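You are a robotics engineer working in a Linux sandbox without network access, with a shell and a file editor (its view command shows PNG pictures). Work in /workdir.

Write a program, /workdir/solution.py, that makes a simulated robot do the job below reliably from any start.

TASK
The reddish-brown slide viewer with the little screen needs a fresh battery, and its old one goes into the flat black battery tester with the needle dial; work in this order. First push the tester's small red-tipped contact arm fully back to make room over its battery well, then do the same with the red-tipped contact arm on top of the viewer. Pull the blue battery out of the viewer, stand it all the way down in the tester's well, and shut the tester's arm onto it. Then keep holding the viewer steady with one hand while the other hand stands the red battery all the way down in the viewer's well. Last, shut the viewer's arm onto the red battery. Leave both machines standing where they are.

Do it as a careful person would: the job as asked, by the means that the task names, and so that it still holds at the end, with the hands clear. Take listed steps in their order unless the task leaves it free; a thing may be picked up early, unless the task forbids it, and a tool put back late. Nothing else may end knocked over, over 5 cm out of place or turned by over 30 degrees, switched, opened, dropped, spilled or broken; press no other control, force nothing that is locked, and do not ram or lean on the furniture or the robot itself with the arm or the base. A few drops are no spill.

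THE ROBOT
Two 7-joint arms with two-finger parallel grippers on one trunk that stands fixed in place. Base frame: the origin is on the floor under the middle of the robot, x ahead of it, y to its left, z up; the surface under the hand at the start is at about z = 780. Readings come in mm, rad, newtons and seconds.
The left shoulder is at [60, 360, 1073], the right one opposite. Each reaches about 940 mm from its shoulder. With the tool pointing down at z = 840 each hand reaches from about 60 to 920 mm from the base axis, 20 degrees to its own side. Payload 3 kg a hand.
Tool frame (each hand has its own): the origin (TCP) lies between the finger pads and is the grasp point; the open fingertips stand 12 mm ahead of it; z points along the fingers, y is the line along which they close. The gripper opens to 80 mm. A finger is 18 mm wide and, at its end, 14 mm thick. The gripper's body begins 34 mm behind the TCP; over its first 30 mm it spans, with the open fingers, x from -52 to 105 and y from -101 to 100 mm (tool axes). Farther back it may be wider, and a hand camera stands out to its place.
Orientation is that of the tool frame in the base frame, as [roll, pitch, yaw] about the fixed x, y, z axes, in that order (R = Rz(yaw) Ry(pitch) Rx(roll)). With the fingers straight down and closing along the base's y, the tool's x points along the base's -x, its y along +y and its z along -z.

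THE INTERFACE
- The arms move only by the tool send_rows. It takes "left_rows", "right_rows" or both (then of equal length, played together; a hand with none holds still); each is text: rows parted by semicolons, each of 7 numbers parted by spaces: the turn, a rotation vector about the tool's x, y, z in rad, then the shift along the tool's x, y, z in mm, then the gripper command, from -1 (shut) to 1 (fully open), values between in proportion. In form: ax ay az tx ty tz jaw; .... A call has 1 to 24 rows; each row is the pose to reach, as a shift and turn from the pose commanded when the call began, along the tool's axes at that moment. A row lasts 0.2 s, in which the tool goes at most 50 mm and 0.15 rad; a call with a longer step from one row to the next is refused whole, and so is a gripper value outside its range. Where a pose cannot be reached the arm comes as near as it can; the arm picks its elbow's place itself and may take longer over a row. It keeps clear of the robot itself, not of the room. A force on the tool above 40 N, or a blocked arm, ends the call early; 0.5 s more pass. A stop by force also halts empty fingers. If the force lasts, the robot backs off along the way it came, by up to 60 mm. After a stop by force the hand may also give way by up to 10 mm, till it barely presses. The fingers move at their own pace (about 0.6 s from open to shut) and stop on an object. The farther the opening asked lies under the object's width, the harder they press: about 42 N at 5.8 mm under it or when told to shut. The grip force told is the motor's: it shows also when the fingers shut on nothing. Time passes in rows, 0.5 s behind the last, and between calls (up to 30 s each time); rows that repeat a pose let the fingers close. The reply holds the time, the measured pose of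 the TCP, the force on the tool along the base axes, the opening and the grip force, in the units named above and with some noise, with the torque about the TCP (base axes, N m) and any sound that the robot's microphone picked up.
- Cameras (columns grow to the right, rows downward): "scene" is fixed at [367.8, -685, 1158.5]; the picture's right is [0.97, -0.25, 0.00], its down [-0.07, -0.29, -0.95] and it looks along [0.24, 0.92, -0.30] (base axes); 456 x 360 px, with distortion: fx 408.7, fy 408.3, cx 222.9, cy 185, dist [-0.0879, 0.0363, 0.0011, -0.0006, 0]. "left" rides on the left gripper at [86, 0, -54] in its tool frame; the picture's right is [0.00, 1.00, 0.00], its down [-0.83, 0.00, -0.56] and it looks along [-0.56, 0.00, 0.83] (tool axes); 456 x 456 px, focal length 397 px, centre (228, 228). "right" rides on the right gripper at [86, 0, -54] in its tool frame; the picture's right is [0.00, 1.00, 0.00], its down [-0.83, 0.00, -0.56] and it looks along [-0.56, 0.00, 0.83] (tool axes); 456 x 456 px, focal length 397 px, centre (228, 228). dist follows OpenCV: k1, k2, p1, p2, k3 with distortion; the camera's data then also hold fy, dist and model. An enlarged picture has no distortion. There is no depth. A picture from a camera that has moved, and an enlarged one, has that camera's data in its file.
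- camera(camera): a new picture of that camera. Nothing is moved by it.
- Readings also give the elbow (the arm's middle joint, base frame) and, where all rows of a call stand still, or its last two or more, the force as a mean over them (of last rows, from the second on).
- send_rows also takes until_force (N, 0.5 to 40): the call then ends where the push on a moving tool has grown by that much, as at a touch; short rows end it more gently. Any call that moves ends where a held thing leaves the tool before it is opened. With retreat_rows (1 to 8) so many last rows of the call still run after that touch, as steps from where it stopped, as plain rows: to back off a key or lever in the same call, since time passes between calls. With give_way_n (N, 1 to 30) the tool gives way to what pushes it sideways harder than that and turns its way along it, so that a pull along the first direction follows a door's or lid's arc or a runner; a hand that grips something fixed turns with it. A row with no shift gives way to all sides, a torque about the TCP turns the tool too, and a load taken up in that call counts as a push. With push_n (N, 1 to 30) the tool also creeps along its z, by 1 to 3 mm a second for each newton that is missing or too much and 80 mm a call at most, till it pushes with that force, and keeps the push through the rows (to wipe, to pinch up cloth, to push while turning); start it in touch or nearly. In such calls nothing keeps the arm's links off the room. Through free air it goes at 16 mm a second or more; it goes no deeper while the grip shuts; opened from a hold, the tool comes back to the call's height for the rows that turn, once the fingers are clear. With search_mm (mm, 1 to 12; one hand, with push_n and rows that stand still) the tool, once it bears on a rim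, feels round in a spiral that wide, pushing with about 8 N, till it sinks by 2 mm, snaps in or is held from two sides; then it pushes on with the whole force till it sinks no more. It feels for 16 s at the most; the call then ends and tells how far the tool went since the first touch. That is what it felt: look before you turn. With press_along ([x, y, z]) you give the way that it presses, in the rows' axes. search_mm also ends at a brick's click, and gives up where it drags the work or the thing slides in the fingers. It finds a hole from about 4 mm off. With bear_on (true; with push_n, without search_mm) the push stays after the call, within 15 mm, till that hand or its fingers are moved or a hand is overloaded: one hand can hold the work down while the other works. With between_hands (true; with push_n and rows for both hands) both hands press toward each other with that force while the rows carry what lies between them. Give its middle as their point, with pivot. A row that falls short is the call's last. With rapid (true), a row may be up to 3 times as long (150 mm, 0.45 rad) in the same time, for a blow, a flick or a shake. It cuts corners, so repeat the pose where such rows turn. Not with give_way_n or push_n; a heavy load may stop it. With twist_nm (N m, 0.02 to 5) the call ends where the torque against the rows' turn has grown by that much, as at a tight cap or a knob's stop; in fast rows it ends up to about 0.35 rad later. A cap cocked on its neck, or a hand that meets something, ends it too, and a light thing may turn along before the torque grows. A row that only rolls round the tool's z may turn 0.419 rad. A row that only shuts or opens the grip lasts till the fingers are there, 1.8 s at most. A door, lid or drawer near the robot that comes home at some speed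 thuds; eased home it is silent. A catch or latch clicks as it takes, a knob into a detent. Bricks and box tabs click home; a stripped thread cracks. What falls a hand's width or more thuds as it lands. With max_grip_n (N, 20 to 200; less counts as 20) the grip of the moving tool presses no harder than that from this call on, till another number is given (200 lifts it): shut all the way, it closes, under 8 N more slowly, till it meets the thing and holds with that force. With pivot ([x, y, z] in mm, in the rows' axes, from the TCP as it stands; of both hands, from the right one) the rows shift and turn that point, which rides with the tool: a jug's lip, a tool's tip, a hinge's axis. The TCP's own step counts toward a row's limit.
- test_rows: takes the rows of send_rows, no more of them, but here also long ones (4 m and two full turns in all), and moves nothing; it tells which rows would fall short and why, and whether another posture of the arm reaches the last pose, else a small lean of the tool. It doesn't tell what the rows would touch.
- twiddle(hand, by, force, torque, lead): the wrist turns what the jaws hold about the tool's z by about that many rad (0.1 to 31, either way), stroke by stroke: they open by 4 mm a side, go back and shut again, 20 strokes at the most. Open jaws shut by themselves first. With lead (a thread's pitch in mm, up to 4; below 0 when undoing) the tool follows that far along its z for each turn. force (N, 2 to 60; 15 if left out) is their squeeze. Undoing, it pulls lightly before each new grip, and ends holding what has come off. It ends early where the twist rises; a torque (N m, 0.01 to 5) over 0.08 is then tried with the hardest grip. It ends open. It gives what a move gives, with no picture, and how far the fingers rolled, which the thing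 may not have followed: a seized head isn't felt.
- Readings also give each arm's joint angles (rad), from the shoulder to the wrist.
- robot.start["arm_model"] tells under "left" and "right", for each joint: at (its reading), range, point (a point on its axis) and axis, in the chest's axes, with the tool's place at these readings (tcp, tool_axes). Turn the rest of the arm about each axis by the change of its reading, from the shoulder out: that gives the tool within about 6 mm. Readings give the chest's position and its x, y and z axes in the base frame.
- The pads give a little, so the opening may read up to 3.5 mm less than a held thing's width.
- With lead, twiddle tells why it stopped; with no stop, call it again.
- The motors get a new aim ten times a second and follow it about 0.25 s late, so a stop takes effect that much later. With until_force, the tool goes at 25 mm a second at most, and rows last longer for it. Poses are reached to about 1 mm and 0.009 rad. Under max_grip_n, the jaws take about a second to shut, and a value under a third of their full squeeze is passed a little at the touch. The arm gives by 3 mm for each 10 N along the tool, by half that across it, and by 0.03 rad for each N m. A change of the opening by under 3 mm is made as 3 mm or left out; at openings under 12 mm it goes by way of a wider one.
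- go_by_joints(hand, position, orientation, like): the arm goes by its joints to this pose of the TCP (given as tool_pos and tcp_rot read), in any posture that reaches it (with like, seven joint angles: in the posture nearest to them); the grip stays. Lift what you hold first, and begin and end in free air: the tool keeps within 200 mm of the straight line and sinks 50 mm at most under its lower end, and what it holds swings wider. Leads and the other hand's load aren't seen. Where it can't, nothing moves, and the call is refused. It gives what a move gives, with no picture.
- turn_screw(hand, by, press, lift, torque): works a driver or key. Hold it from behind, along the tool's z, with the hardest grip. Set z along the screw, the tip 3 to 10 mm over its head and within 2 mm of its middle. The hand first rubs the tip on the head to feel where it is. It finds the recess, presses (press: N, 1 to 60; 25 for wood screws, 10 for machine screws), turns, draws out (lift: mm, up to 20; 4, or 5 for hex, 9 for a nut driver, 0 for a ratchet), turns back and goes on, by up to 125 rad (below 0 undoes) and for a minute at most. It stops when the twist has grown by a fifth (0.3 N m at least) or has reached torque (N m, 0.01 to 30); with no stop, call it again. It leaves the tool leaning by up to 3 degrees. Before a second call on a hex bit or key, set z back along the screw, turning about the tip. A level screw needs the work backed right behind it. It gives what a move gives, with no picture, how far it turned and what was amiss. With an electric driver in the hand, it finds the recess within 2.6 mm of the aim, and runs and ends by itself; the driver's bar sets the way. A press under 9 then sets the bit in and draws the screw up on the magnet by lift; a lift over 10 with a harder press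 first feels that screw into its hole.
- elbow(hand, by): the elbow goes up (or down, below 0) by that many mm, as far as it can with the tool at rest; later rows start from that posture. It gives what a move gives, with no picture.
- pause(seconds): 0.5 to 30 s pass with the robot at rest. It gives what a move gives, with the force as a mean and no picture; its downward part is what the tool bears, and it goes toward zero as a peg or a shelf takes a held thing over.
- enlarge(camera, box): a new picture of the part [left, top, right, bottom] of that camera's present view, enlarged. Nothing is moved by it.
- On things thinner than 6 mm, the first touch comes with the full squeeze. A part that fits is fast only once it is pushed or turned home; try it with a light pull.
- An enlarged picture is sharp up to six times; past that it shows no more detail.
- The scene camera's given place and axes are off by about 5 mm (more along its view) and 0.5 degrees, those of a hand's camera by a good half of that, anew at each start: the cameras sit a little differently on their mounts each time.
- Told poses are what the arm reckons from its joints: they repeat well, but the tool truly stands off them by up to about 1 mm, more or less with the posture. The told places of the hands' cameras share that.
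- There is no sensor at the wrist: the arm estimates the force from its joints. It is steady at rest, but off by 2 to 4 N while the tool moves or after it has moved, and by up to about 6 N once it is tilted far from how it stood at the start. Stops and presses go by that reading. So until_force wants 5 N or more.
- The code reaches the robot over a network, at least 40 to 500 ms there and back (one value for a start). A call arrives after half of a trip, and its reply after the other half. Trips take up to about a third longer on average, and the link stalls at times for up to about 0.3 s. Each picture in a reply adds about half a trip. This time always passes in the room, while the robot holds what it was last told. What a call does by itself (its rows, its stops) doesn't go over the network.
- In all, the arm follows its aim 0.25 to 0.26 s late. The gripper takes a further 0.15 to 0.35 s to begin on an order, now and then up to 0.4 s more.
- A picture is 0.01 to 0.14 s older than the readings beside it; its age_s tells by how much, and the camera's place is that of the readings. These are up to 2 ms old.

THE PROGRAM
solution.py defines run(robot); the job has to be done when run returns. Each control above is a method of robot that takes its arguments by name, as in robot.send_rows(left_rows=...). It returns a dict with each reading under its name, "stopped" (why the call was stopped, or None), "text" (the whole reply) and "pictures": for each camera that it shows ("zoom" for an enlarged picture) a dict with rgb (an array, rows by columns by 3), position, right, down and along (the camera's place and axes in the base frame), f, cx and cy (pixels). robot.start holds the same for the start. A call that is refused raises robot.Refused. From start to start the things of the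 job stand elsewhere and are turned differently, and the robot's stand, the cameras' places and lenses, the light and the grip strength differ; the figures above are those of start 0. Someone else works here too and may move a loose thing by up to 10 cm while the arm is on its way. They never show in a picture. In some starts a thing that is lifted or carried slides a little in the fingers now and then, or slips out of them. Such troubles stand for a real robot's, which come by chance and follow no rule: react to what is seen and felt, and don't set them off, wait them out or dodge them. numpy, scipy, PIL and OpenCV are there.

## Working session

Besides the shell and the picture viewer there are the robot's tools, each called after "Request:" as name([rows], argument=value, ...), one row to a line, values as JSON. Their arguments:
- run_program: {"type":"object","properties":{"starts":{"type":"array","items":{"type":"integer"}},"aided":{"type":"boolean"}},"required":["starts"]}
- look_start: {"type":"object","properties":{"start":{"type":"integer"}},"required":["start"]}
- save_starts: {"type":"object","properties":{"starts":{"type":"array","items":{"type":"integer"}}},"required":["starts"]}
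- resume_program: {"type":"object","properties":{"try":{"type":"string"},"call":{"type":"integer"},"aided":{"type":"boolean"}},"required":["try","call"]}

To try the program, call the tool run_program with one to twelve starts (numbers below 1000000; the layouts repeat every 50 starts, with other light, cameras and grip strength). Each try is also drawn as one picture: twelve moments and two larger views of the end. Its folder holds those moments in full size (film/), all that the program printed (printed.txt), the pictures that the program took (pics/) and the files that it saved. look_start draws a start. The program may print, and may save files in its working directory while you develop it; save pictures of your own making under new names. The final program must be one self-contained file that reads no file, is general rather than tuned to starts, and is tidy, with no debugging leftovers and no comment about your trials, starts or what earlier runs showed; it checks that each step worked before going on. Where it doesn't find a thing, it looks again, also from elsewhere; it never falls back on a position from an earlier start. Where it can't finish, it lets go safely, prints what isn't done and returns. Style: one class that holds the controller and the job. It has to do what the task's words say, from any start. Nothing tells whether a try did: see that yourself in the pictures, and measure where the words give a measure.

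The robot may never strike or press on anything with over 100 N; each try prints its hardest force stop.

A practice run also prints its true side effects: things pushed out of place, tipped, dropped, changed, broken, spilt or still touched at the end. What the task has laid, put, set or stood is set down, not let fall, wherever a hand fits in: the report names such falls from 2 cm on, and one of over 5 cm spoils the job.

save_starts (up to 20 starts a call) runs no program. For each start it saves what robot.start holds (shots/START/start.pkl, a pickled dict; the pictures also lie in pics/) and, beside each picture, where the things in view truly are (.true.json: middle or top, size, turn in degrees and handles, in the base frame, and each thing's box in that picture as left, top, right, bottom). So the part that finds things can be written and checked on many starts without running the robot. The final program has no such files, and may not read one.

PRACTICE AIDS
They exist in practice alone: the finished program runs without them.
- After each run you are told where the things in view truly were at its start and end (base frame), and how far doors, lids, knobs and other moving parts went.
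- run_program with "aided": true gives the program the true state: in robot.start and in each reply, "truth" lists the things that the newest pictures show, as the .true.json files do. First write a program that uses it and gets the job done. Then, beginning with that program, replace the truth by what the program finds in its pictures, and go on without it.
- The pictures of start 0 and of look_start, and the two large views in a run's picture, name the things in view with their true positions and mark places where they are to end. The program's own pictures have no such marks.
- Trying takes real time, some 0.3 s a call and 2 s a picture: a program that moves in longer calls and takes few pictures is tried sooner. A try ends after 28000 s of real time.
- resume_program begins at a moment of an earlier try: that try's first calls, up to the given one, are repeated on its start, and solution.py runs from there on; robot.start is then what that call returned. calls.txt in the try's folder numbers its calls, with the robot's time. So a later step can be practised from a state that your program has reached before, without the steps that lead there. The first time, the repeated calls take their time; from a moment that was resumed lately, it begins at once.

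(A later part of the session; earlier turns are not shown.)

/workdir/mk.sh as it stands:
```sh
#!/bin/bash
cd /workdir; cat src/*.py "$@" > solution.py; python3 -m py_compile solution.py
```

Request:
run_program(starts=[624,607,615,632,617,626], aided=true)

```text
start 624: the program ran to its end; ended at 426 s after 218 calls; force stops 0; side effects: none; picture: runs/047_start624/film.png
truly, at the start (base frame, mm): tester contact arm middle [577.0, 140.0, 846.0], turned to -0.0 degrees (shut 0.0, open 100.0); viewer contact arm middle [730.0, -145.0, 877.0], turned to 1.8 degrees (shut 0.0, open 100.0); battery middle [725.0, -150.0, 850.0], turned -41.0 degrees; tester well top [585.0, 140.0, 795.0], turned -90.0 degrees; slide viewer middle [767.0, -164.0, 827.0], turned 139.0 degrees; battery middle [425.0, 1.0, 805.0], turned -7.0 degrees; viewer battery well top [725.0, -150.0, 825.0], turned 139.0 degrees; test key middle [560.0, 202.0, 824.0], slid to -0.0 (shut 0.0, open 4.0); battery tester middle [580.0, 180.0, 812.0], turned -90.0 degrees; old statement middle [722.0, 160.0, 780.0], turned -92.0 degrees; book plate middle [722.0, 335.0, 780.0], turned -88.0 degrees; seed envelope middle [850.0, 160.0, 780.0], turned -89.0 degrees; rechargeable battery middle [800.0, -340.0, 805.0], turned -71.0 degrees; rechargeable battery middle [800.0, -385.0, 805.0], turned -180.0 degrees; tare key middle [702.0, 486.0, 805.0], slid to -0.0 (shut 0.0, open 4.0); battery middle [800.0, -430.0, 805.0], turned -157.0 degrees
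truly, at the end (base frame, mm): tester contact arm middle [578.0, 141.0, 847.0], turned to 1.6 degrees (shut 0.0, open 100.0); viewer contact arm middle [731.0, -146.0, 877.0], turned to 1.6 degrees (shut 0.0, open 100.0); battery middle [586.0, 141.0, 820.0], turned 75.0 degrees; tester well top [585.0, 141.0, 795.0], turned -90.0 degrees; slide viewer middle [768.0, -166.0, 827.0], turned 139.0 degrees; battery middle [726.0, -152.0, 850.0], turned 107.0 degrees; viewer battery well top [726.0, -152.0, 825.0], turned 139.0 degrees; stamp pad middle [550.0, 550.0, 787.0], turned 90.0 degrees; tare key middle [702.0, 486.0, 805.0], slid to -0.0 (shut 0.0, open 4.0); battery tester middle [581.0, 181.0, 812.0], turned -90.0 degrees
truly, parts that move: tester contact arm turns from 0 (shut) to 100 (open) degrees: -0 at the start, -0 to 100 on the way, 1.6 at the end; viewer contact arm turns from 0 (shut) to 100 (open) degrees: 1.8 at the start, 1.1 to 100 on the way, 1.6 at the end; test key slides from 0 (shut) to 4 (open) mm: -0 at the start, -0 to -0 on the way, -0 at the end; tare key slides from 0 (shut) to 4 (open) mm: -0 at the start, -0 to -0 on the way, -0 at the end; viewer switch turns from 0 (shut) to 60 (open) degrees: 0 at the start, 0 to 0 on the way, 0 at the end; desk stapler lever turns from 0 (shut) to 36 (open) degrees: -0 at the start, -0 to -0 on the way, -0 at the end; seal press lever turns from 0 (shut) to 36 (open) degrees: -0 at the start, -0 to -0 on the way, -0 at the end; sorting table left drawer slides from 0 (shut) to 288 (open) mm: 0 at the start, 0 to 0 on the way, 0 at the end

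start 607: the program ran to its end; ended at 381 s after 187 calls; force stops 0; side effects: none; picture: runs/047_start607/film.png
truly, at the start (base frame, mm): tester contact arm middle [677.0, 240.0, 846.0], turned to -0.0 degrees (shut 0.0, open 100.0); viewer contact arm middle [685.0, -143.0, 877.0], turned to 1.8 degrees (shut 0.0, open 100.0); battery middle [691.0, -148.0, 850.0], turned 50.0 degrees; tester well top [685.0, 240.0, 795.0], turned -90.0 degrees; slide viewer middle [703.0, -105.0, 827.0], turned -130.0 degrees; battery middle [722.0, 143.0, 805.0], turned -52.0 degrees; viewer battery well top [691.0, -148.0, 825.0], turned -130.0 degrees; viewer switch middle [639.0, -102.0, 816.0], turned to 0.0 degrees (shut 0.0, open 60.0); test key middle [660.0, 302.0, 824.0], slid to -0.0 (shut 0.0, open 4.0); battery tester middle [680.0, 280.0, 812.0], turned -90.0 degrees; old statement middle [822.0, 260.0, 780.0], turned -92.0 degrees
truly, at the end (base frame, mm): tester contact arm middle [683.0, 238.0, 847.0], turned to 1.4 degrees (shut 0.0, open 100.0); viewer contact arm middle [690.0, -138.0, 877.0], turned to 1.4 degrees (shut 0.0, open 100.0); battery middle [691.0, 239.0, 820.0], turned 124.0 degrees; tester well top [691.0, 239.0, 795.0], turned -87.0 degrees; slide viewer middle [707.0, -100.0, 827.0], turned -129.0 degrees; battery middle [695.0, -143.0, 850.0], turned -122.0 degrees; viewer battery well top [695.0, -143.0, 825.0], turned -129.0 degrees; test key middle [662.0, 299.0, 824.0], slid to -0.0 (shut 0.0, open 4.0); stamp pad middle [650.0, 650.0, 787.0], turned 90.0 degrees
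truly, parts that move: tester contact arm turns from 0 (shut) to 100 (open) degrees: -0 at the start, -0 to 100 on the way, 1.4 at the end; viewer contact arm turns from 0 (shut) to 100 (open) degrees: 1.8 at the start, 1.2 to 99 on the way, 1.4 at the end; viewer switch turns from 0 (shut) to 60 (open) degrees: 0 at the start, 0 to 0 on the way, 0 at the end; test key slides from 0 (shut) to 4 (open) mm: -0 at the start, -0 to -0 on the way, -0 at the end; tare key slides from 0 (shut) to 4 (open) mm: -0 at the start, -0 to -0 on the way, -0 at the end; staple hatch turns from 0 (shut) to 100 (open) degrees: -0 at the start, -0 to -0 on the way, -0 at the end; sorting table left drawer slides from 0 (shut) to 288 (open) mm: 0 at the start, 0 to 0 on the way, 0 at the end; seal press lever turns from 0 (shut) to 36 (open) degrees: -0 at the start, -0 to -0 on the way, -0 at the end

start 615: the program ran to its end; ended at 584 s after 321 calls; force stops 0; side effects: none; picture: runs/047_start615/film.png
truly, at the start (base frame, mm): tester contact arm middle [577.0, 140.0, 846.0], turned to -0.0 degrees (shut 0.0, open 100.0); viewer contact arm middle [706.0, -306.0, 877.0], turned to 1.8 degrees (shut 0.0, open 100.0); battery middle [705.0, -299.0, 850.0], turned -177.0 degrees; tester well top [585.0, 140.0, 795.0], turned -90.0 degrees; slide viewer middle [665.0, -318.0, 827.0], turned 3.0 degrees; battery middle [627.0, -88.0, 805.0], turned -10.0 degrees; viewer battery well top [705.0, -298.0, 825.0], turned 3.0 degrees; test key middle [560.0, 202.0, 824.0], slid to -0.0 (shut 0.0, open 4.0); battery tester middle [580.0, 180.0, 812.0], turned -90.0 degrees; old statement middle [722.0, 160.0, 780.0], turned -92.0 degrees; viewer switch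 middle [707.0, -367.0, 816.0], turned to 0.0 degrees (shut 0.0, open 60.0); book plate middle [722.0, 335.0, 780.0], turned -88.0 degrees
truly, at the end (base frame, mm): tester contact arm middle [578.0, 141.0, 847.0], turned to 1.5 degrees (shut 0.0, open 100.0); viewer contact arm middle [703.0, -303.0, 877.0], turned to 1.4 degrees (shut 0.0, open 100.0); battery middle [586.0, 141.0, 820.0], turned -16.0 degrees; tester well top [585.0, 141.0, 795.0], turned -90.0 degrees; slide viewer middle [663.0, -316.0, 827.0], turned 4.0 degrees; battery middle [703.0, -295.0, 850.0], turned 46.0 degrees; viewer battery well top [703.0, -296.0, 825.0], turned 4.0 degrees; test key middle [560.0, 203.0, 824.0], slid to -0.0 (shut 0.0, open 4.0); viewer switch middle [706.0, -364.0, 816.0], turned to 0.0 degrees (shut 0.0, open 60.0); battery tester middle [580.0, 181.0, 812.0], turned -90.0 degrees
truly, parts that move: tester contact arm turns from 0 (shut) to 100 (open) degrees: -0 at the start, -0 to 100 on the way, 1.5 at the end; viewer contact arm turns from 0 (shut) to 100 (open) degrees: 1.8 at the start, 1.3 to 100 on the way, 1.4 at the end; test key slides from 0 (shut) to 4 (open) mm: -0 at the start, -0 to -0 on the way, -0 at the end; viewer switch turns from 0 (shut) to 60 (open) degrees: 0 at the start, 0 to 0 on the way, 0 at the end; tare key slides from 0 (shut) to 4 (open) mm: -0 at the start, -0 to -0 on the way, -0 at the end; sorting table left drawer slides from 0 (shut) to 288 (open) mm: 0 at the start, 0 to 0 on the way, 0 at the end; desk stapler lever turns from 0 (shut) to 36 (open) degrees: -0 at the start, -0 to -0 on the way, -0 at the end

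start 632: the program ran to its end; ended at 444 s after 232 calls; force stops 0; side effects: none; picture: runs/047_start632/film.png
truly, at the start (base frame, mm): tester contact arm middle [627.0, 140.0, 846.0], turned to -0.0 degrees (shut 0.0, open 100.0); viewer contact arm middle [619.0, -26.0, 877.0], turned to 1.8 degrees (shut 0.0, open 100.0); battery middle [616.0, -33.0, 850.0], turned -23.0 degrees; tester well top [635.0, 140.0, 795.0], turned -90.0 degrees; slide viewer middle [660.0, -33.0, 827.0], turned 157.0 degrees; battery middle [462.0, 199.0, 805.0], turned 180.0 degrees; viewer battery well top [616.0, -33.0, 825.0], turned 157.0 degrees; test key middle [610.0, 202.0, 824.0], slid to -0.0 (shut 0.0, open 4.0); battery tester middle [630.0, 180.0, 812.0], turned -90.0 degrees; viewer switch middle [645.0, 30.0, 816.0], turned to 0.0 degrees (shut 0.0, open 60.0)
truly, at the end (base frame, mm): tester contact arm middle [630.0, 139.0, 847.0], turned to 1.6 degrees (shut 0.0, open 100.0); viewer contact arm middle [618.0, -27.0, 877.0], turned to 1.4 degrees (shut 0.0, open 100.0); battery middle [638.0, 139.0, 820.0], turned 97.0 degrees; tester well top [638.0, 139.0, 795.0], turned -89.0 degrees; slide viewer middle [660.0, -34.0, 827.0], turned 158.0 degrees; battery middle [614.0, -34.0, 850.0], turned -155.0 degrees; viewer battery well top [615.0, -34.0, 825.0], turned 158.0 degrees; stamp pad middle [600.0, 550.0, 787.0], turned 90.0 degrees; test key middle [611.0, 201.0, 824.0], slid to -0.0 (shut 0.0, open 4.0)
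truly, parts that move: tester contact arm turns from 0 (shut) to 100 (open) degrees: -0 at the start, -0 to 100 on the way, 1.6 at the end; viewer contact arm turns from 0 (shut) to 100 (open) degrees: 1.8 at the start, 1.2 to 100 on the way, 1.4 at the end; test key slides from 0 (shut) to 4 (open) mm: -0 at the start, -0 to -0 on the way, -0 at the end; viewer switch turns from 0 (shut) to 60 (open) degrees: 0 at the start, 0 to 0 on the way, 0 at the end; tare key slides from 0 (shut) to 4 (open) mm: -0 at the start, -0 to -0 on the way, -0 at the end; repeat switch slides from 0 (shut) to 30 (open) mm: 0 at the start, 0 to 0 on the way, 0 at the end; sorting table left drawer slides from 0 (shut) to 288 (open) mm: 0 at the start, 0 to 0 on the way, 0 at the end

start 617: the program ran to its end; ended at 480 s after 241 calls; force stops 0; side effects: none; picture: runs/047_start617/film.png
truly, at the start (base frame, mm): tester contact arm middle [627.0, 190.0, 846.0], turned to -0.0 degrees (shut 0.0, open 100.0); viewer contact arm middle [662.0, -47.0, 877.0], turned to 1.8 degrees (shut 0.0, open 100.0); battery middle [660.0, -54.0, 850.0], turned -9.0 degrees; tester well top [635.0, 190.0, 795.0], turned -90.0 degrees; slide viewer middle [704.0, -44.0, 827.0], turned 171.0 degrees; battery middle [546.0, -32.0, 805.0], turned -172.0 degrees; viewer battery well top [660.0, -54.0, 825.0], turned 171.0 degrees; test key middle [610.0, 252.0, 824.0], slid to -0.0 (shut 0.0, open 4.0); battery tester middle [630.0, 230.0, 812.0], turned -90.0 degrees; viewer switch middle [673.0, 13.0, 816.0], turned to 0.0 degrees (shut 0.0, open 60.0); old statement middle [772.0, 210.0, 780.0], turned -92.0 degrees; book plate middle [772.0, 385.0, 780.0], turned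 -88.0 degrees; sorting table middle drawer middle [661.0, -150.0, 683.0], slid to 0.0 (shut 0.0, open 288.0)
truly, at the end (base frame, mm): tester contact arm middle [628.0, 190.0, 847.0], turned to 1.5 degrees (shut 0.0, open 100.0); viewer contact arm middle [661.0, -49.0, 877.0], turned to 1.7 degrees (shut 0.0, open 100.0); battery middle [635.0, 190.0, 820.0], turned 178.0 degrees; tester well top [636.0, 190.0, 795.0], turned -90.0 degrees; slide viewer middle [703.0, -44.0, 827.0], turned 172.0 degrees; battery middle [659.0, -56.0, 850.0], turned 78.0 degrees; viewer battery well top [660.0, -56.0, 825.0], turned 172.0 degrees; stamp pad middle [600.0, 600.0, 787.0], turned 90.0 degrees; test key middle [610.0, 252.0, 824.0], slid to -0.0 (shut 0.0, open 4.0); battery tester middle [631.0, 230.0, 812.0], turned -90.0 degrees
truly, parts that move: tester contact arm turns from 0 (shut) to 100 (open) degrees: -0 at the start, -0 to 100 on the way, 1.5 at the end; viewer contact arm turns from 0 (shut) to 100 (open) degrees: 1.8 at the start, 1.1 to 100 on the way, 1.7 at the end; test key slides from 0 (shut) to 4 (open) mm: -0 at the start, -0 to -0 on the way, -0 at the end; viewer switch turns from 0 (shut) to 60 (open) degrees: 0 at the start, 0 to 0 on the way, 0 at the end; sorting table middle drawer slides from 0 (shut) to 288 (open) mm: 0 at the start, 0 to 0 on the way, 0 at the end; sorting table left drawer slides from 0 (shut) to 288 (open) mm: 0 at the start, 0 to 0 on the way, 0 at the end; tare key slides from 0 (shut) to 4 (open) mm: -0 at the start, -0 to -0 on the way, -0 at the end; seal press lever turns from 0 (shut) to 36 (open) degrees: -0 at the start, -0 to -0 on the way, -0 at the end

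start 626: the program ran to its end; ended at 371 s after 193 calls; force stops 0; side effects: none; picture: runs/047_start626/film.png
truly, at the start (base frame, mm): tester contact arm middle [577.0, 190.0, 846.0], turned to -0.0 degrees (shut 0.0, open 100.0); viewer contact arm middle [571.0, -224.0, 877.0], turned to 1.8 degrees (shut 0.0, open 100.0); battery middle [577.0, -219.0, 850.0], turned 132.0 degrees; tester well top [585.0, 190.0, 795.0], turned -90.0 degrees; slide viewer middle [537.0, -200.0, 827.0], turned -48.0 degrees; battery middle [429.0, -100.0, 805.0], turned 160.0 degrees; viewer switch middle [524.0, -263.0, 816.0], turned to 0.0 degrees (shut 0.0, open 60.0); test key middle [560.0, 252.0, 824.0], slid to -0.0 (shut 0.0, open 4.0); battery tester middle [580.0, 230.0, 812.0], turned -90.0 degrees; old statement middle [722.0, 210.0, 780.0], turned -92.0 degrees; rechargeable battery middle [800.0, -335.0, 805.0], turned -180.0 degrees; battery middle [800.0, -380.0, 805.0], turned -157.0 degrees; rechargeable battery middle [800.0, -290.0, 805.0], turned -71.0 degrees; coin saucer middle [770.0, -510.0, 789.0], turned 90.0 degrees
truly, at the end (base frame, mm): tester contact arm middle [580.0, 192.0, 847.0], turned to 1.4 degrees (shut 0.0, open 100.0); viewer contact arm middle [572.0, -221.0, 877.0], turned to 1.5 degrees (shut 0.0, open 100.0); battery middle [587.0, 193.0, 820.0], turned 52.0 degrees; tester well top [587.0, 192.0, 795.0], turned -89.0 degrees; slide viewer middle [537.0, -198.0, 827.0], turned -47.0 degrees; battery middle [578.0, -215.0, 850.0], turned -9.0 degrees; stamp pad middle [550.0, 600.0, 787.0], turned 90.0 degrees; viewer switch middle [526.0, -261.0, 816.0], turned to 0.0 degrees (shut 0.0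, open 60.0); test key middle [561.0, 254.0, 824.0], slid to -0.0 (shut 0.0, open 4.0); battery tester middle [581.0, 232.0, 812.0], turned -89.0 degrees
truly, parts that move: tester contact arm turns from 0 (shut) to 100 (open) degrees: -0 at the start, -0 to 100 on the way, 1.4 at the end; viewer contact arm turns from 0 (shut) to 100 (open) degrees: 1.8 at the start, 1.3 to 100 on the way, 1.5 at the end; viewer switch turns from 0 (shut) to 60 (open) degrees: 0 at the start, 0 to 0 on the way, 0 at the end; test key slides from 0 (shut) to 4 (open) mm: -0 at the start, -0 to -0 on the way, -0 at the end; sorting table left drawer slides from 0 (shut) to 288 (open) mm: 0 at the start, 0 to 0 on the way, 0 at the end; tare key slides from 0 (shut) to 4 (open) mm: -0 at the start, -0 to -0 on the way, -0 at the end; sorting table middle drawer slides from 0 (shut) to 288 (open) mm: 0 at the start, 0 to 0 on the way, 0 at the end; desk stapler lever turns from 0 (shut) to 36 (open) degrees: -0 at the start, -0 to -0 on the way, -0 at the end
```

```bash
cd /workdir; for d in runs/047_start*; do echo "$d: picks $(grep -c '> pick' $d/log.txt) measure $(grep -c '> measure' $d/log.txt) find $(grep -c '> find_cell' $d/log.txt) setdown $(grep -c '> set_down' $d/log.txt) stops $(grep -c 'STOP pick' $d/log.txt) lost $(grep -c LOST $d/log.txt)"; cat $d/printed.txt; done; grep -E "DROPPED|> pick|> find_cell|grasp|LOST|> set_down|< insert|STOP pick|sight_loose|measure|NOROUTE|REFUSED" runs/047_start615/log.txt | cut -c1-190
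```

```text
runs/047_start607: picks 4 measure 1 find 3 setdown 1 stops 0 lost 0
runs/047_start615: picks 11 measure 3 find 7 setdown 4 stops 0 lost 4
runs/047_start617: picks 6 measure 2 find 4 setdown 2 stops 0 lost 0
runs/047_start624: picks 4 measure 3 find 3 setdown 0 stops 0 lost 0
runs/047_start626: picks 4 measure 2 find 4 setdown 0 stops 0 lost 0
runs/047_start632: picks 4 measure 3 find 3 setdown 0 stops 0 lost 0
    0   12   2  > find_cell red
   98  239  56   = grasp right [702.7 -295.5 850.0 0.000 0.000] 955.54 -> None w 24.9
  114  279  66  DROPPED blue [144.4 -238.3 112.1]
  114  279  66  > find_cell blue
  134  327  74  > pick blue tester
  134  327  74   > measure_clutter [731.1 -111.9]
  147  350  80   = sight_loose #25 blue [731.1 -111.9 793.1 4.825 1.571] -> fit(68 0.73 [731.0 -112.8 793.3 4.822 1.571]) ERR -0.0 -0.8 0.3 tilt 90.0 TRUE 90
  150  357  82   = sight_loose #26 blue [731.0 -112.8 793.3 4.822 1.571] -> fit(68 0.82 [730.7 -113.4 793.1 4.824 1.571]) ERR -0.3 -1.4 0.1 tilt 90.0 TRUE 90
  156  369  85    STOP rise stopped in row 6 (right hand): the held thing left the tool; the commanded pose is now the measured one short [0.414 0.505 29.1] F [0.4, -2.1, -1.5]
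  156  369  85    LOST right
  157  371  86   = grasp right [730.7 -113.4 793.1 4.824 1.571] 882.06 -> None w 0.0
  157  371  86  > find_cell blue
  177  422  94  > pick blue tester
  177  422  94   > measure_clutter [732.4 -117.9]
  190  446 101   = sight_loose #34 blue [732.4 -117.9 793.0 4.837 1.571] -> fit(68 0.72 [731.9 -119.0 793.4 4.833 1.571]) ERR -0.1 -1.0 0.4 tilt 90.0 TRUE 90
  193  452 103   = sight_loose #35 blue [731.9 -119.0 793.4 4.833 1.571] -> fit(68 0.77 [731.8 -119.7 793.1 4.834 1.571]) ERR -0.2 -1.7 0.1 tilt 90.0 TRUE 90
  199  465 106   = grasp right [731.8 -119.7 793.1 4.834 1.571] 881.96 -> None w 24.9
  199  465 106   > set_down right blue
  218  503 116  < insert right blue tester -> False 
  218  503 116  > pick blue tester
  224  514 120   = sight_loose #39 blue [494.8 -33.2 805.0 -2.369 0.000] -> fit(65 0.79 [493.1 -34.6 805.1 -2.369 0.000]) ERR -0.9 -0.6 0.1 tilt 0.0 TRUE 0
  227  520 122   = sight_loose #40 blue [493.1 -34.6 805.1 -2.369 0.000] -> fit(68 0.74 [493.1 -34.9 804.9 -2.369 0.000]) ERR -0.9 -0.9 -0.1 tilt 0.0 TRUE 0
  229  525 124   = sight_loose #41 blue [493.1 -34.9 804.9 -2.369 0.000] -> fit(68 0.70 [493.1 -34.4 804.6 -2.369 0.000]) ERR -0.9 -0.4 -0.4 tilt 0.0 TRUE 0
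  234  535 127    STOP rise stopped in row 7 (right hand): the held thing left the tool; the commanded pose is now the measured one short [-0.091 0.323 0.000] F [-0.9, 0.3, -2.1]
  234  535 127    LOST right
  235  537 128   = grasp right [493.1 -34.4 804.6 -2.369 0.000] 910.50 -> None w 0.0
  235  537 128  > find_cell blue
  235  549 130  > pick blue tester
  248  564 134   = sight_loose #44 blue [477.3 45.3 805.2 0.000 3.142] -> fit(62 0.58 [479.0 47.4 805.4 0.000 3.142]) ERR 1.0 0.4 0.4 tilt 180.0 TRUE 180
  251  569 136   = sight_loose #45 blue [479.0 47.4 805.4 0.000 3.142] -> fit(66 0.64 [479.2 47.0 805.5 0.000 3.142]) ERR 1.2 0.0 0.5 tilt 180.0 TRUE 180
  253  573 138   = sight_loose #46 blue [479.2 47.0 805.5 0.000 3.142] -> fit(72 0.61 [479.4 46.9 805.5 0.000 3.142]) ERR 1.4 -0.1 0.5 tilt 180.0 TRUE 180
  258  584 141   = grasp left [479.4 46.9 805.5 0.000 3.142] 910.71 -> None w 24.9
  258  584 141   > set_down left blue
  275  618 150  < insert left blue tester -> False 
  275  618 150  > pick blue tester
  281  629 153   = sight_loose #49 blue [534.3 8.4 793.0 2.794 1.571] -> fit(63 0.85 [535.9 7.9 792.7 2.777 1.571]) ERR 1.9 -0.1 -0.3 tilt 90.0 TRUE 90
  284  636 155   = sight_loose #50 blue [535.9 7.9 792.7 2.777 1.571] -> fit(65 0.84 [535.8 7.9 792.1 2.778 1.571]) ERR 1.8 -0.1 -0.9 tilt 90.0 TRUE 90
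  290  645 158   = grasp left [535.8 7.9 792.1 2.778 1.571] 882.00 -> None w 24.9
  307  685 167  < insert left blue tester -> True 
  335  744 185  > pick red viewer
  340  751 188   = sight_loose #58 red [630.3 -89.4 805.1 0.000 0.000] -> fit(61 0.74 [627.8 -87.8 805.2 0.000 0.000]) ERR 0.8 0.2 0.2 tilt 0.0 TRUE 0
  343  756 190   = sight_loose #59 red [627.8 -87.8 805.2 0.000 0.000] -> fit(68 0.70 [627.5 -88.0 805.1 0.000 0.000]) ERR 0.5 -0.0 0.1 tilt 0.0 TRUE 0
  345  760 192   = sight_loose #60 red [627.5 -88.0 805.1 0.000 0.000] -> fit(68 0.71 [627.6 -87.9 805.1 0.000 0.000]) ERR 0.6 0.1 0.1 tilt 0.0 TRUE 0
  350  767 195   = grasp right [627.6 -87.9 805.1 0.000 0.000] 910.64 -> None w 24.9
  357  781 199  DROPPED red [201.3 -365.1 111.9]
  357  781 199  > find_cell red
  372  815 206  > pick red viewer
  372  816 206   > measure_clutter [784.2 -242.0]
  386  837 212   = sight_loose #67 red [784.2 -242.0 792.5 4.558 1.571] -> fit(68 0.66 [782.4 -242.6 792.4 4.571 1.571]) ERR -0.6 -0.6 -0.6 tilt 90.0 TRUE 90
  390  842 214   = sight_loose #68 red [782.4 -242.6 792.4 4.571 1.571] -> fit(68 0.71 [782.5 -242.7 792.3 4.570 1.571]) ERR -0.5 -0.7 -0.7 tilt 90.0 TRUE 90
  396  852 217   = grasp right [782.5 -242.7 792.3 4.570 1.571] 881.51 -> None w 24.6
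  396  852 217   > set_down right red
  410  880 225  < insert right red viewer -> False 
  410  880 225  > pick red viewer
  417  890 229   = sight_loose #71 red [581.5 -26.0 793.0 -2.709 1.571] -> fit(63 0.75 [582.5 -22.9 792.6 -2.708 1.571]) ERR 1.5 0.1 -0.4 tilt 90.0 TRUE 90
  421  895 231   = sight_loose #72 red [582.5 -22.9 792.6 -2.708 1.571] -> fit(66 0.80 [582.6 -23.0 792.0 -2.713 1.571]) ERR 1.6 0.0 -1.0 tilt 90.0 TRUE 90
  426  903 234   = grasp left [582.6 -23.0 792.0 -2.713 1.571] 882.00 -> None w 24.9
  426  903 234   > set_down left red
  441  933 242  < insert left red viewer -> False 
  441  933 242  > pick red viewer
  451  948 246   = sight_loose #76 red [504.2 -21.9 805.0 2.091 0.000] -> fit(60 0.71 [504.0 -21.6 805.2 2.091 0.000]) ERR 1.0 0.4 0.2 tilt 0.0 TRUE 0
  454  953 248   = sight_loose #77 red [504.0 -21.6 805.2 2.091 0.000] -> fit(68 0.71 [504.0 -21.5 805.2 2.091 0.000]) ERR 1.0 0.5 0.2 tilt 0.0 TRUE 0
  456  957 250   = sight_loose #78 red [504.0 -21.5 805.2 2.091 0.000] -> fit(68 0.72 [503.9 -21.5 805.3 2.091 0.000]) ERR 0.9 0.5 0.3 tilt 0.0 TRUE 0
  460  964 253    STOP rise stopped in row 5 (right hand): the held thing left the tool; the commanded pose is now the measured one short [0.123 -0.005 39.9] F [0.9, 2.2, -1.2]
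  460  964 253    LOST right
  462  966 254   = grasp right [503.9 -21.5 805.3 2.091 0.000] 910.50 -> None w 0.0
  462  966 254  > find_cell red
  462  976 256  > pick red viewer
  474  992 259   = sight_loose #81 red [504.6 -21.0 805.7 0.000 0.000] -> fit(65 0.79 [503.4 -21.6 805.6 0.000 0.000]) ERR -0.6 -0.6 0.6 tilt 0.0 TRUE 0
  477  997 261   = sight_loose #82 red [503.4 -21.6 805.6 0.000 0.000] -> fit(68 0.84 [503.4 -21.6 805.3 0.000 0.000]) ERR -0.6 -0.6 0.3 tilt 0.0 TRUE 0
  479 1001 263   = sight_loose #83 red [503.4 -21.6 805.3 0.000 0.000] -> fit(68 0.87 [503.4 -21.7 804.9 0.000 0.000]) ERR -0.6 -0.7 -0.1 tilt 0.0 TRUE 0
  484 1008 266    STOP rise stopped in row 6 (right hand): the held thing left the tool; the commanded pose is now the measured one short [-0.117 -0.482 18.6] F [-0.9, -0.3, -2.0]
  484 1008 266    LOST right
  484 1009 267   = grasp right [503.4 -21.7 804.9 0.000 0.000] 911.20 -> None w 0.0
  484 1009 267  > find_cell red
  484 1018 269  > pick red viewer
  493 1026 272   = sight_loose #86 red [503.1 -21.5 805.0 0.000 0.000] -> fit(61 0.73 [503.0 -21.8 805.0 0.000 0.000]) ERR -1.0 -0.8 0.0 tilt 0.0 TRUE 0
  496 1030 274   = sight_loose #87 red [503.0 -21.8 805.0 0.000 0.000] -> fit(68 0.79 [503.2 -21.9 804.8 0.000 0.000]) ERR -0.8 -0.9 -0.2 tilt 0.0 TRUE 0
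  498 1034 276   = sight_loose #88 red [503.2 -21.9 804.8 0.000 0.000] -> fit(68 0.74 [503.4 -21.6 804.3 0.000 0.000]) ERR -0.6 -0.6 -0.7 tilt 0.0 TRUE 0
  502 1041 279   = grasp right [503.4 -21.6 804.3 0.000 0.000] 910.53 -> None w 24.9
  530 1105 295  < insert right red viewer -> True 
  564 1169 313    NOROUTE left [13.1 25.2 78.0 520.9]
```

```bash
cd /workdir; ./mk.sh; cp solution.py dev/solution_048.py; rm -rf src_v12; cp -r src src_v12; awk 'length>120' solution.py; wc -l solution.py; grep -n -i -E "pickle|open\(|truth|debug|print\(|start [0-9]|TODO" solution.py; python3 - <<'E'
import ast,re
s=open('solution.py').read();t=ast.parse(s)
names=[n.name for n in ast.walk(t) if isinstance(n,ast.FunctionDef)]+[x.id for n in t.body if isinstance(n,ast.Assign) for tg in n.targets for x in ast.walk(tg) if isinstance(x,ast.Name)]
print([n for n in names if len(re.findall(r'\b'+n+r'\b',s))<2])
E
```

```text
1386 solution.py
1055:            hand = self.is_open(name) and not self.loaded[name] and self.face(name, 0.2)
1079:                if self.is_open(name) and not self.loaded[name] and self.in_well(view, colour, name):
1159:    def is_open(self, name):
1329:            if not self.is_open(name):
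1381:            print(f"Stopped: {trouble}. Not done: {'; '.join(words for words, _ in steps)}.")
['run', '__init__']
```

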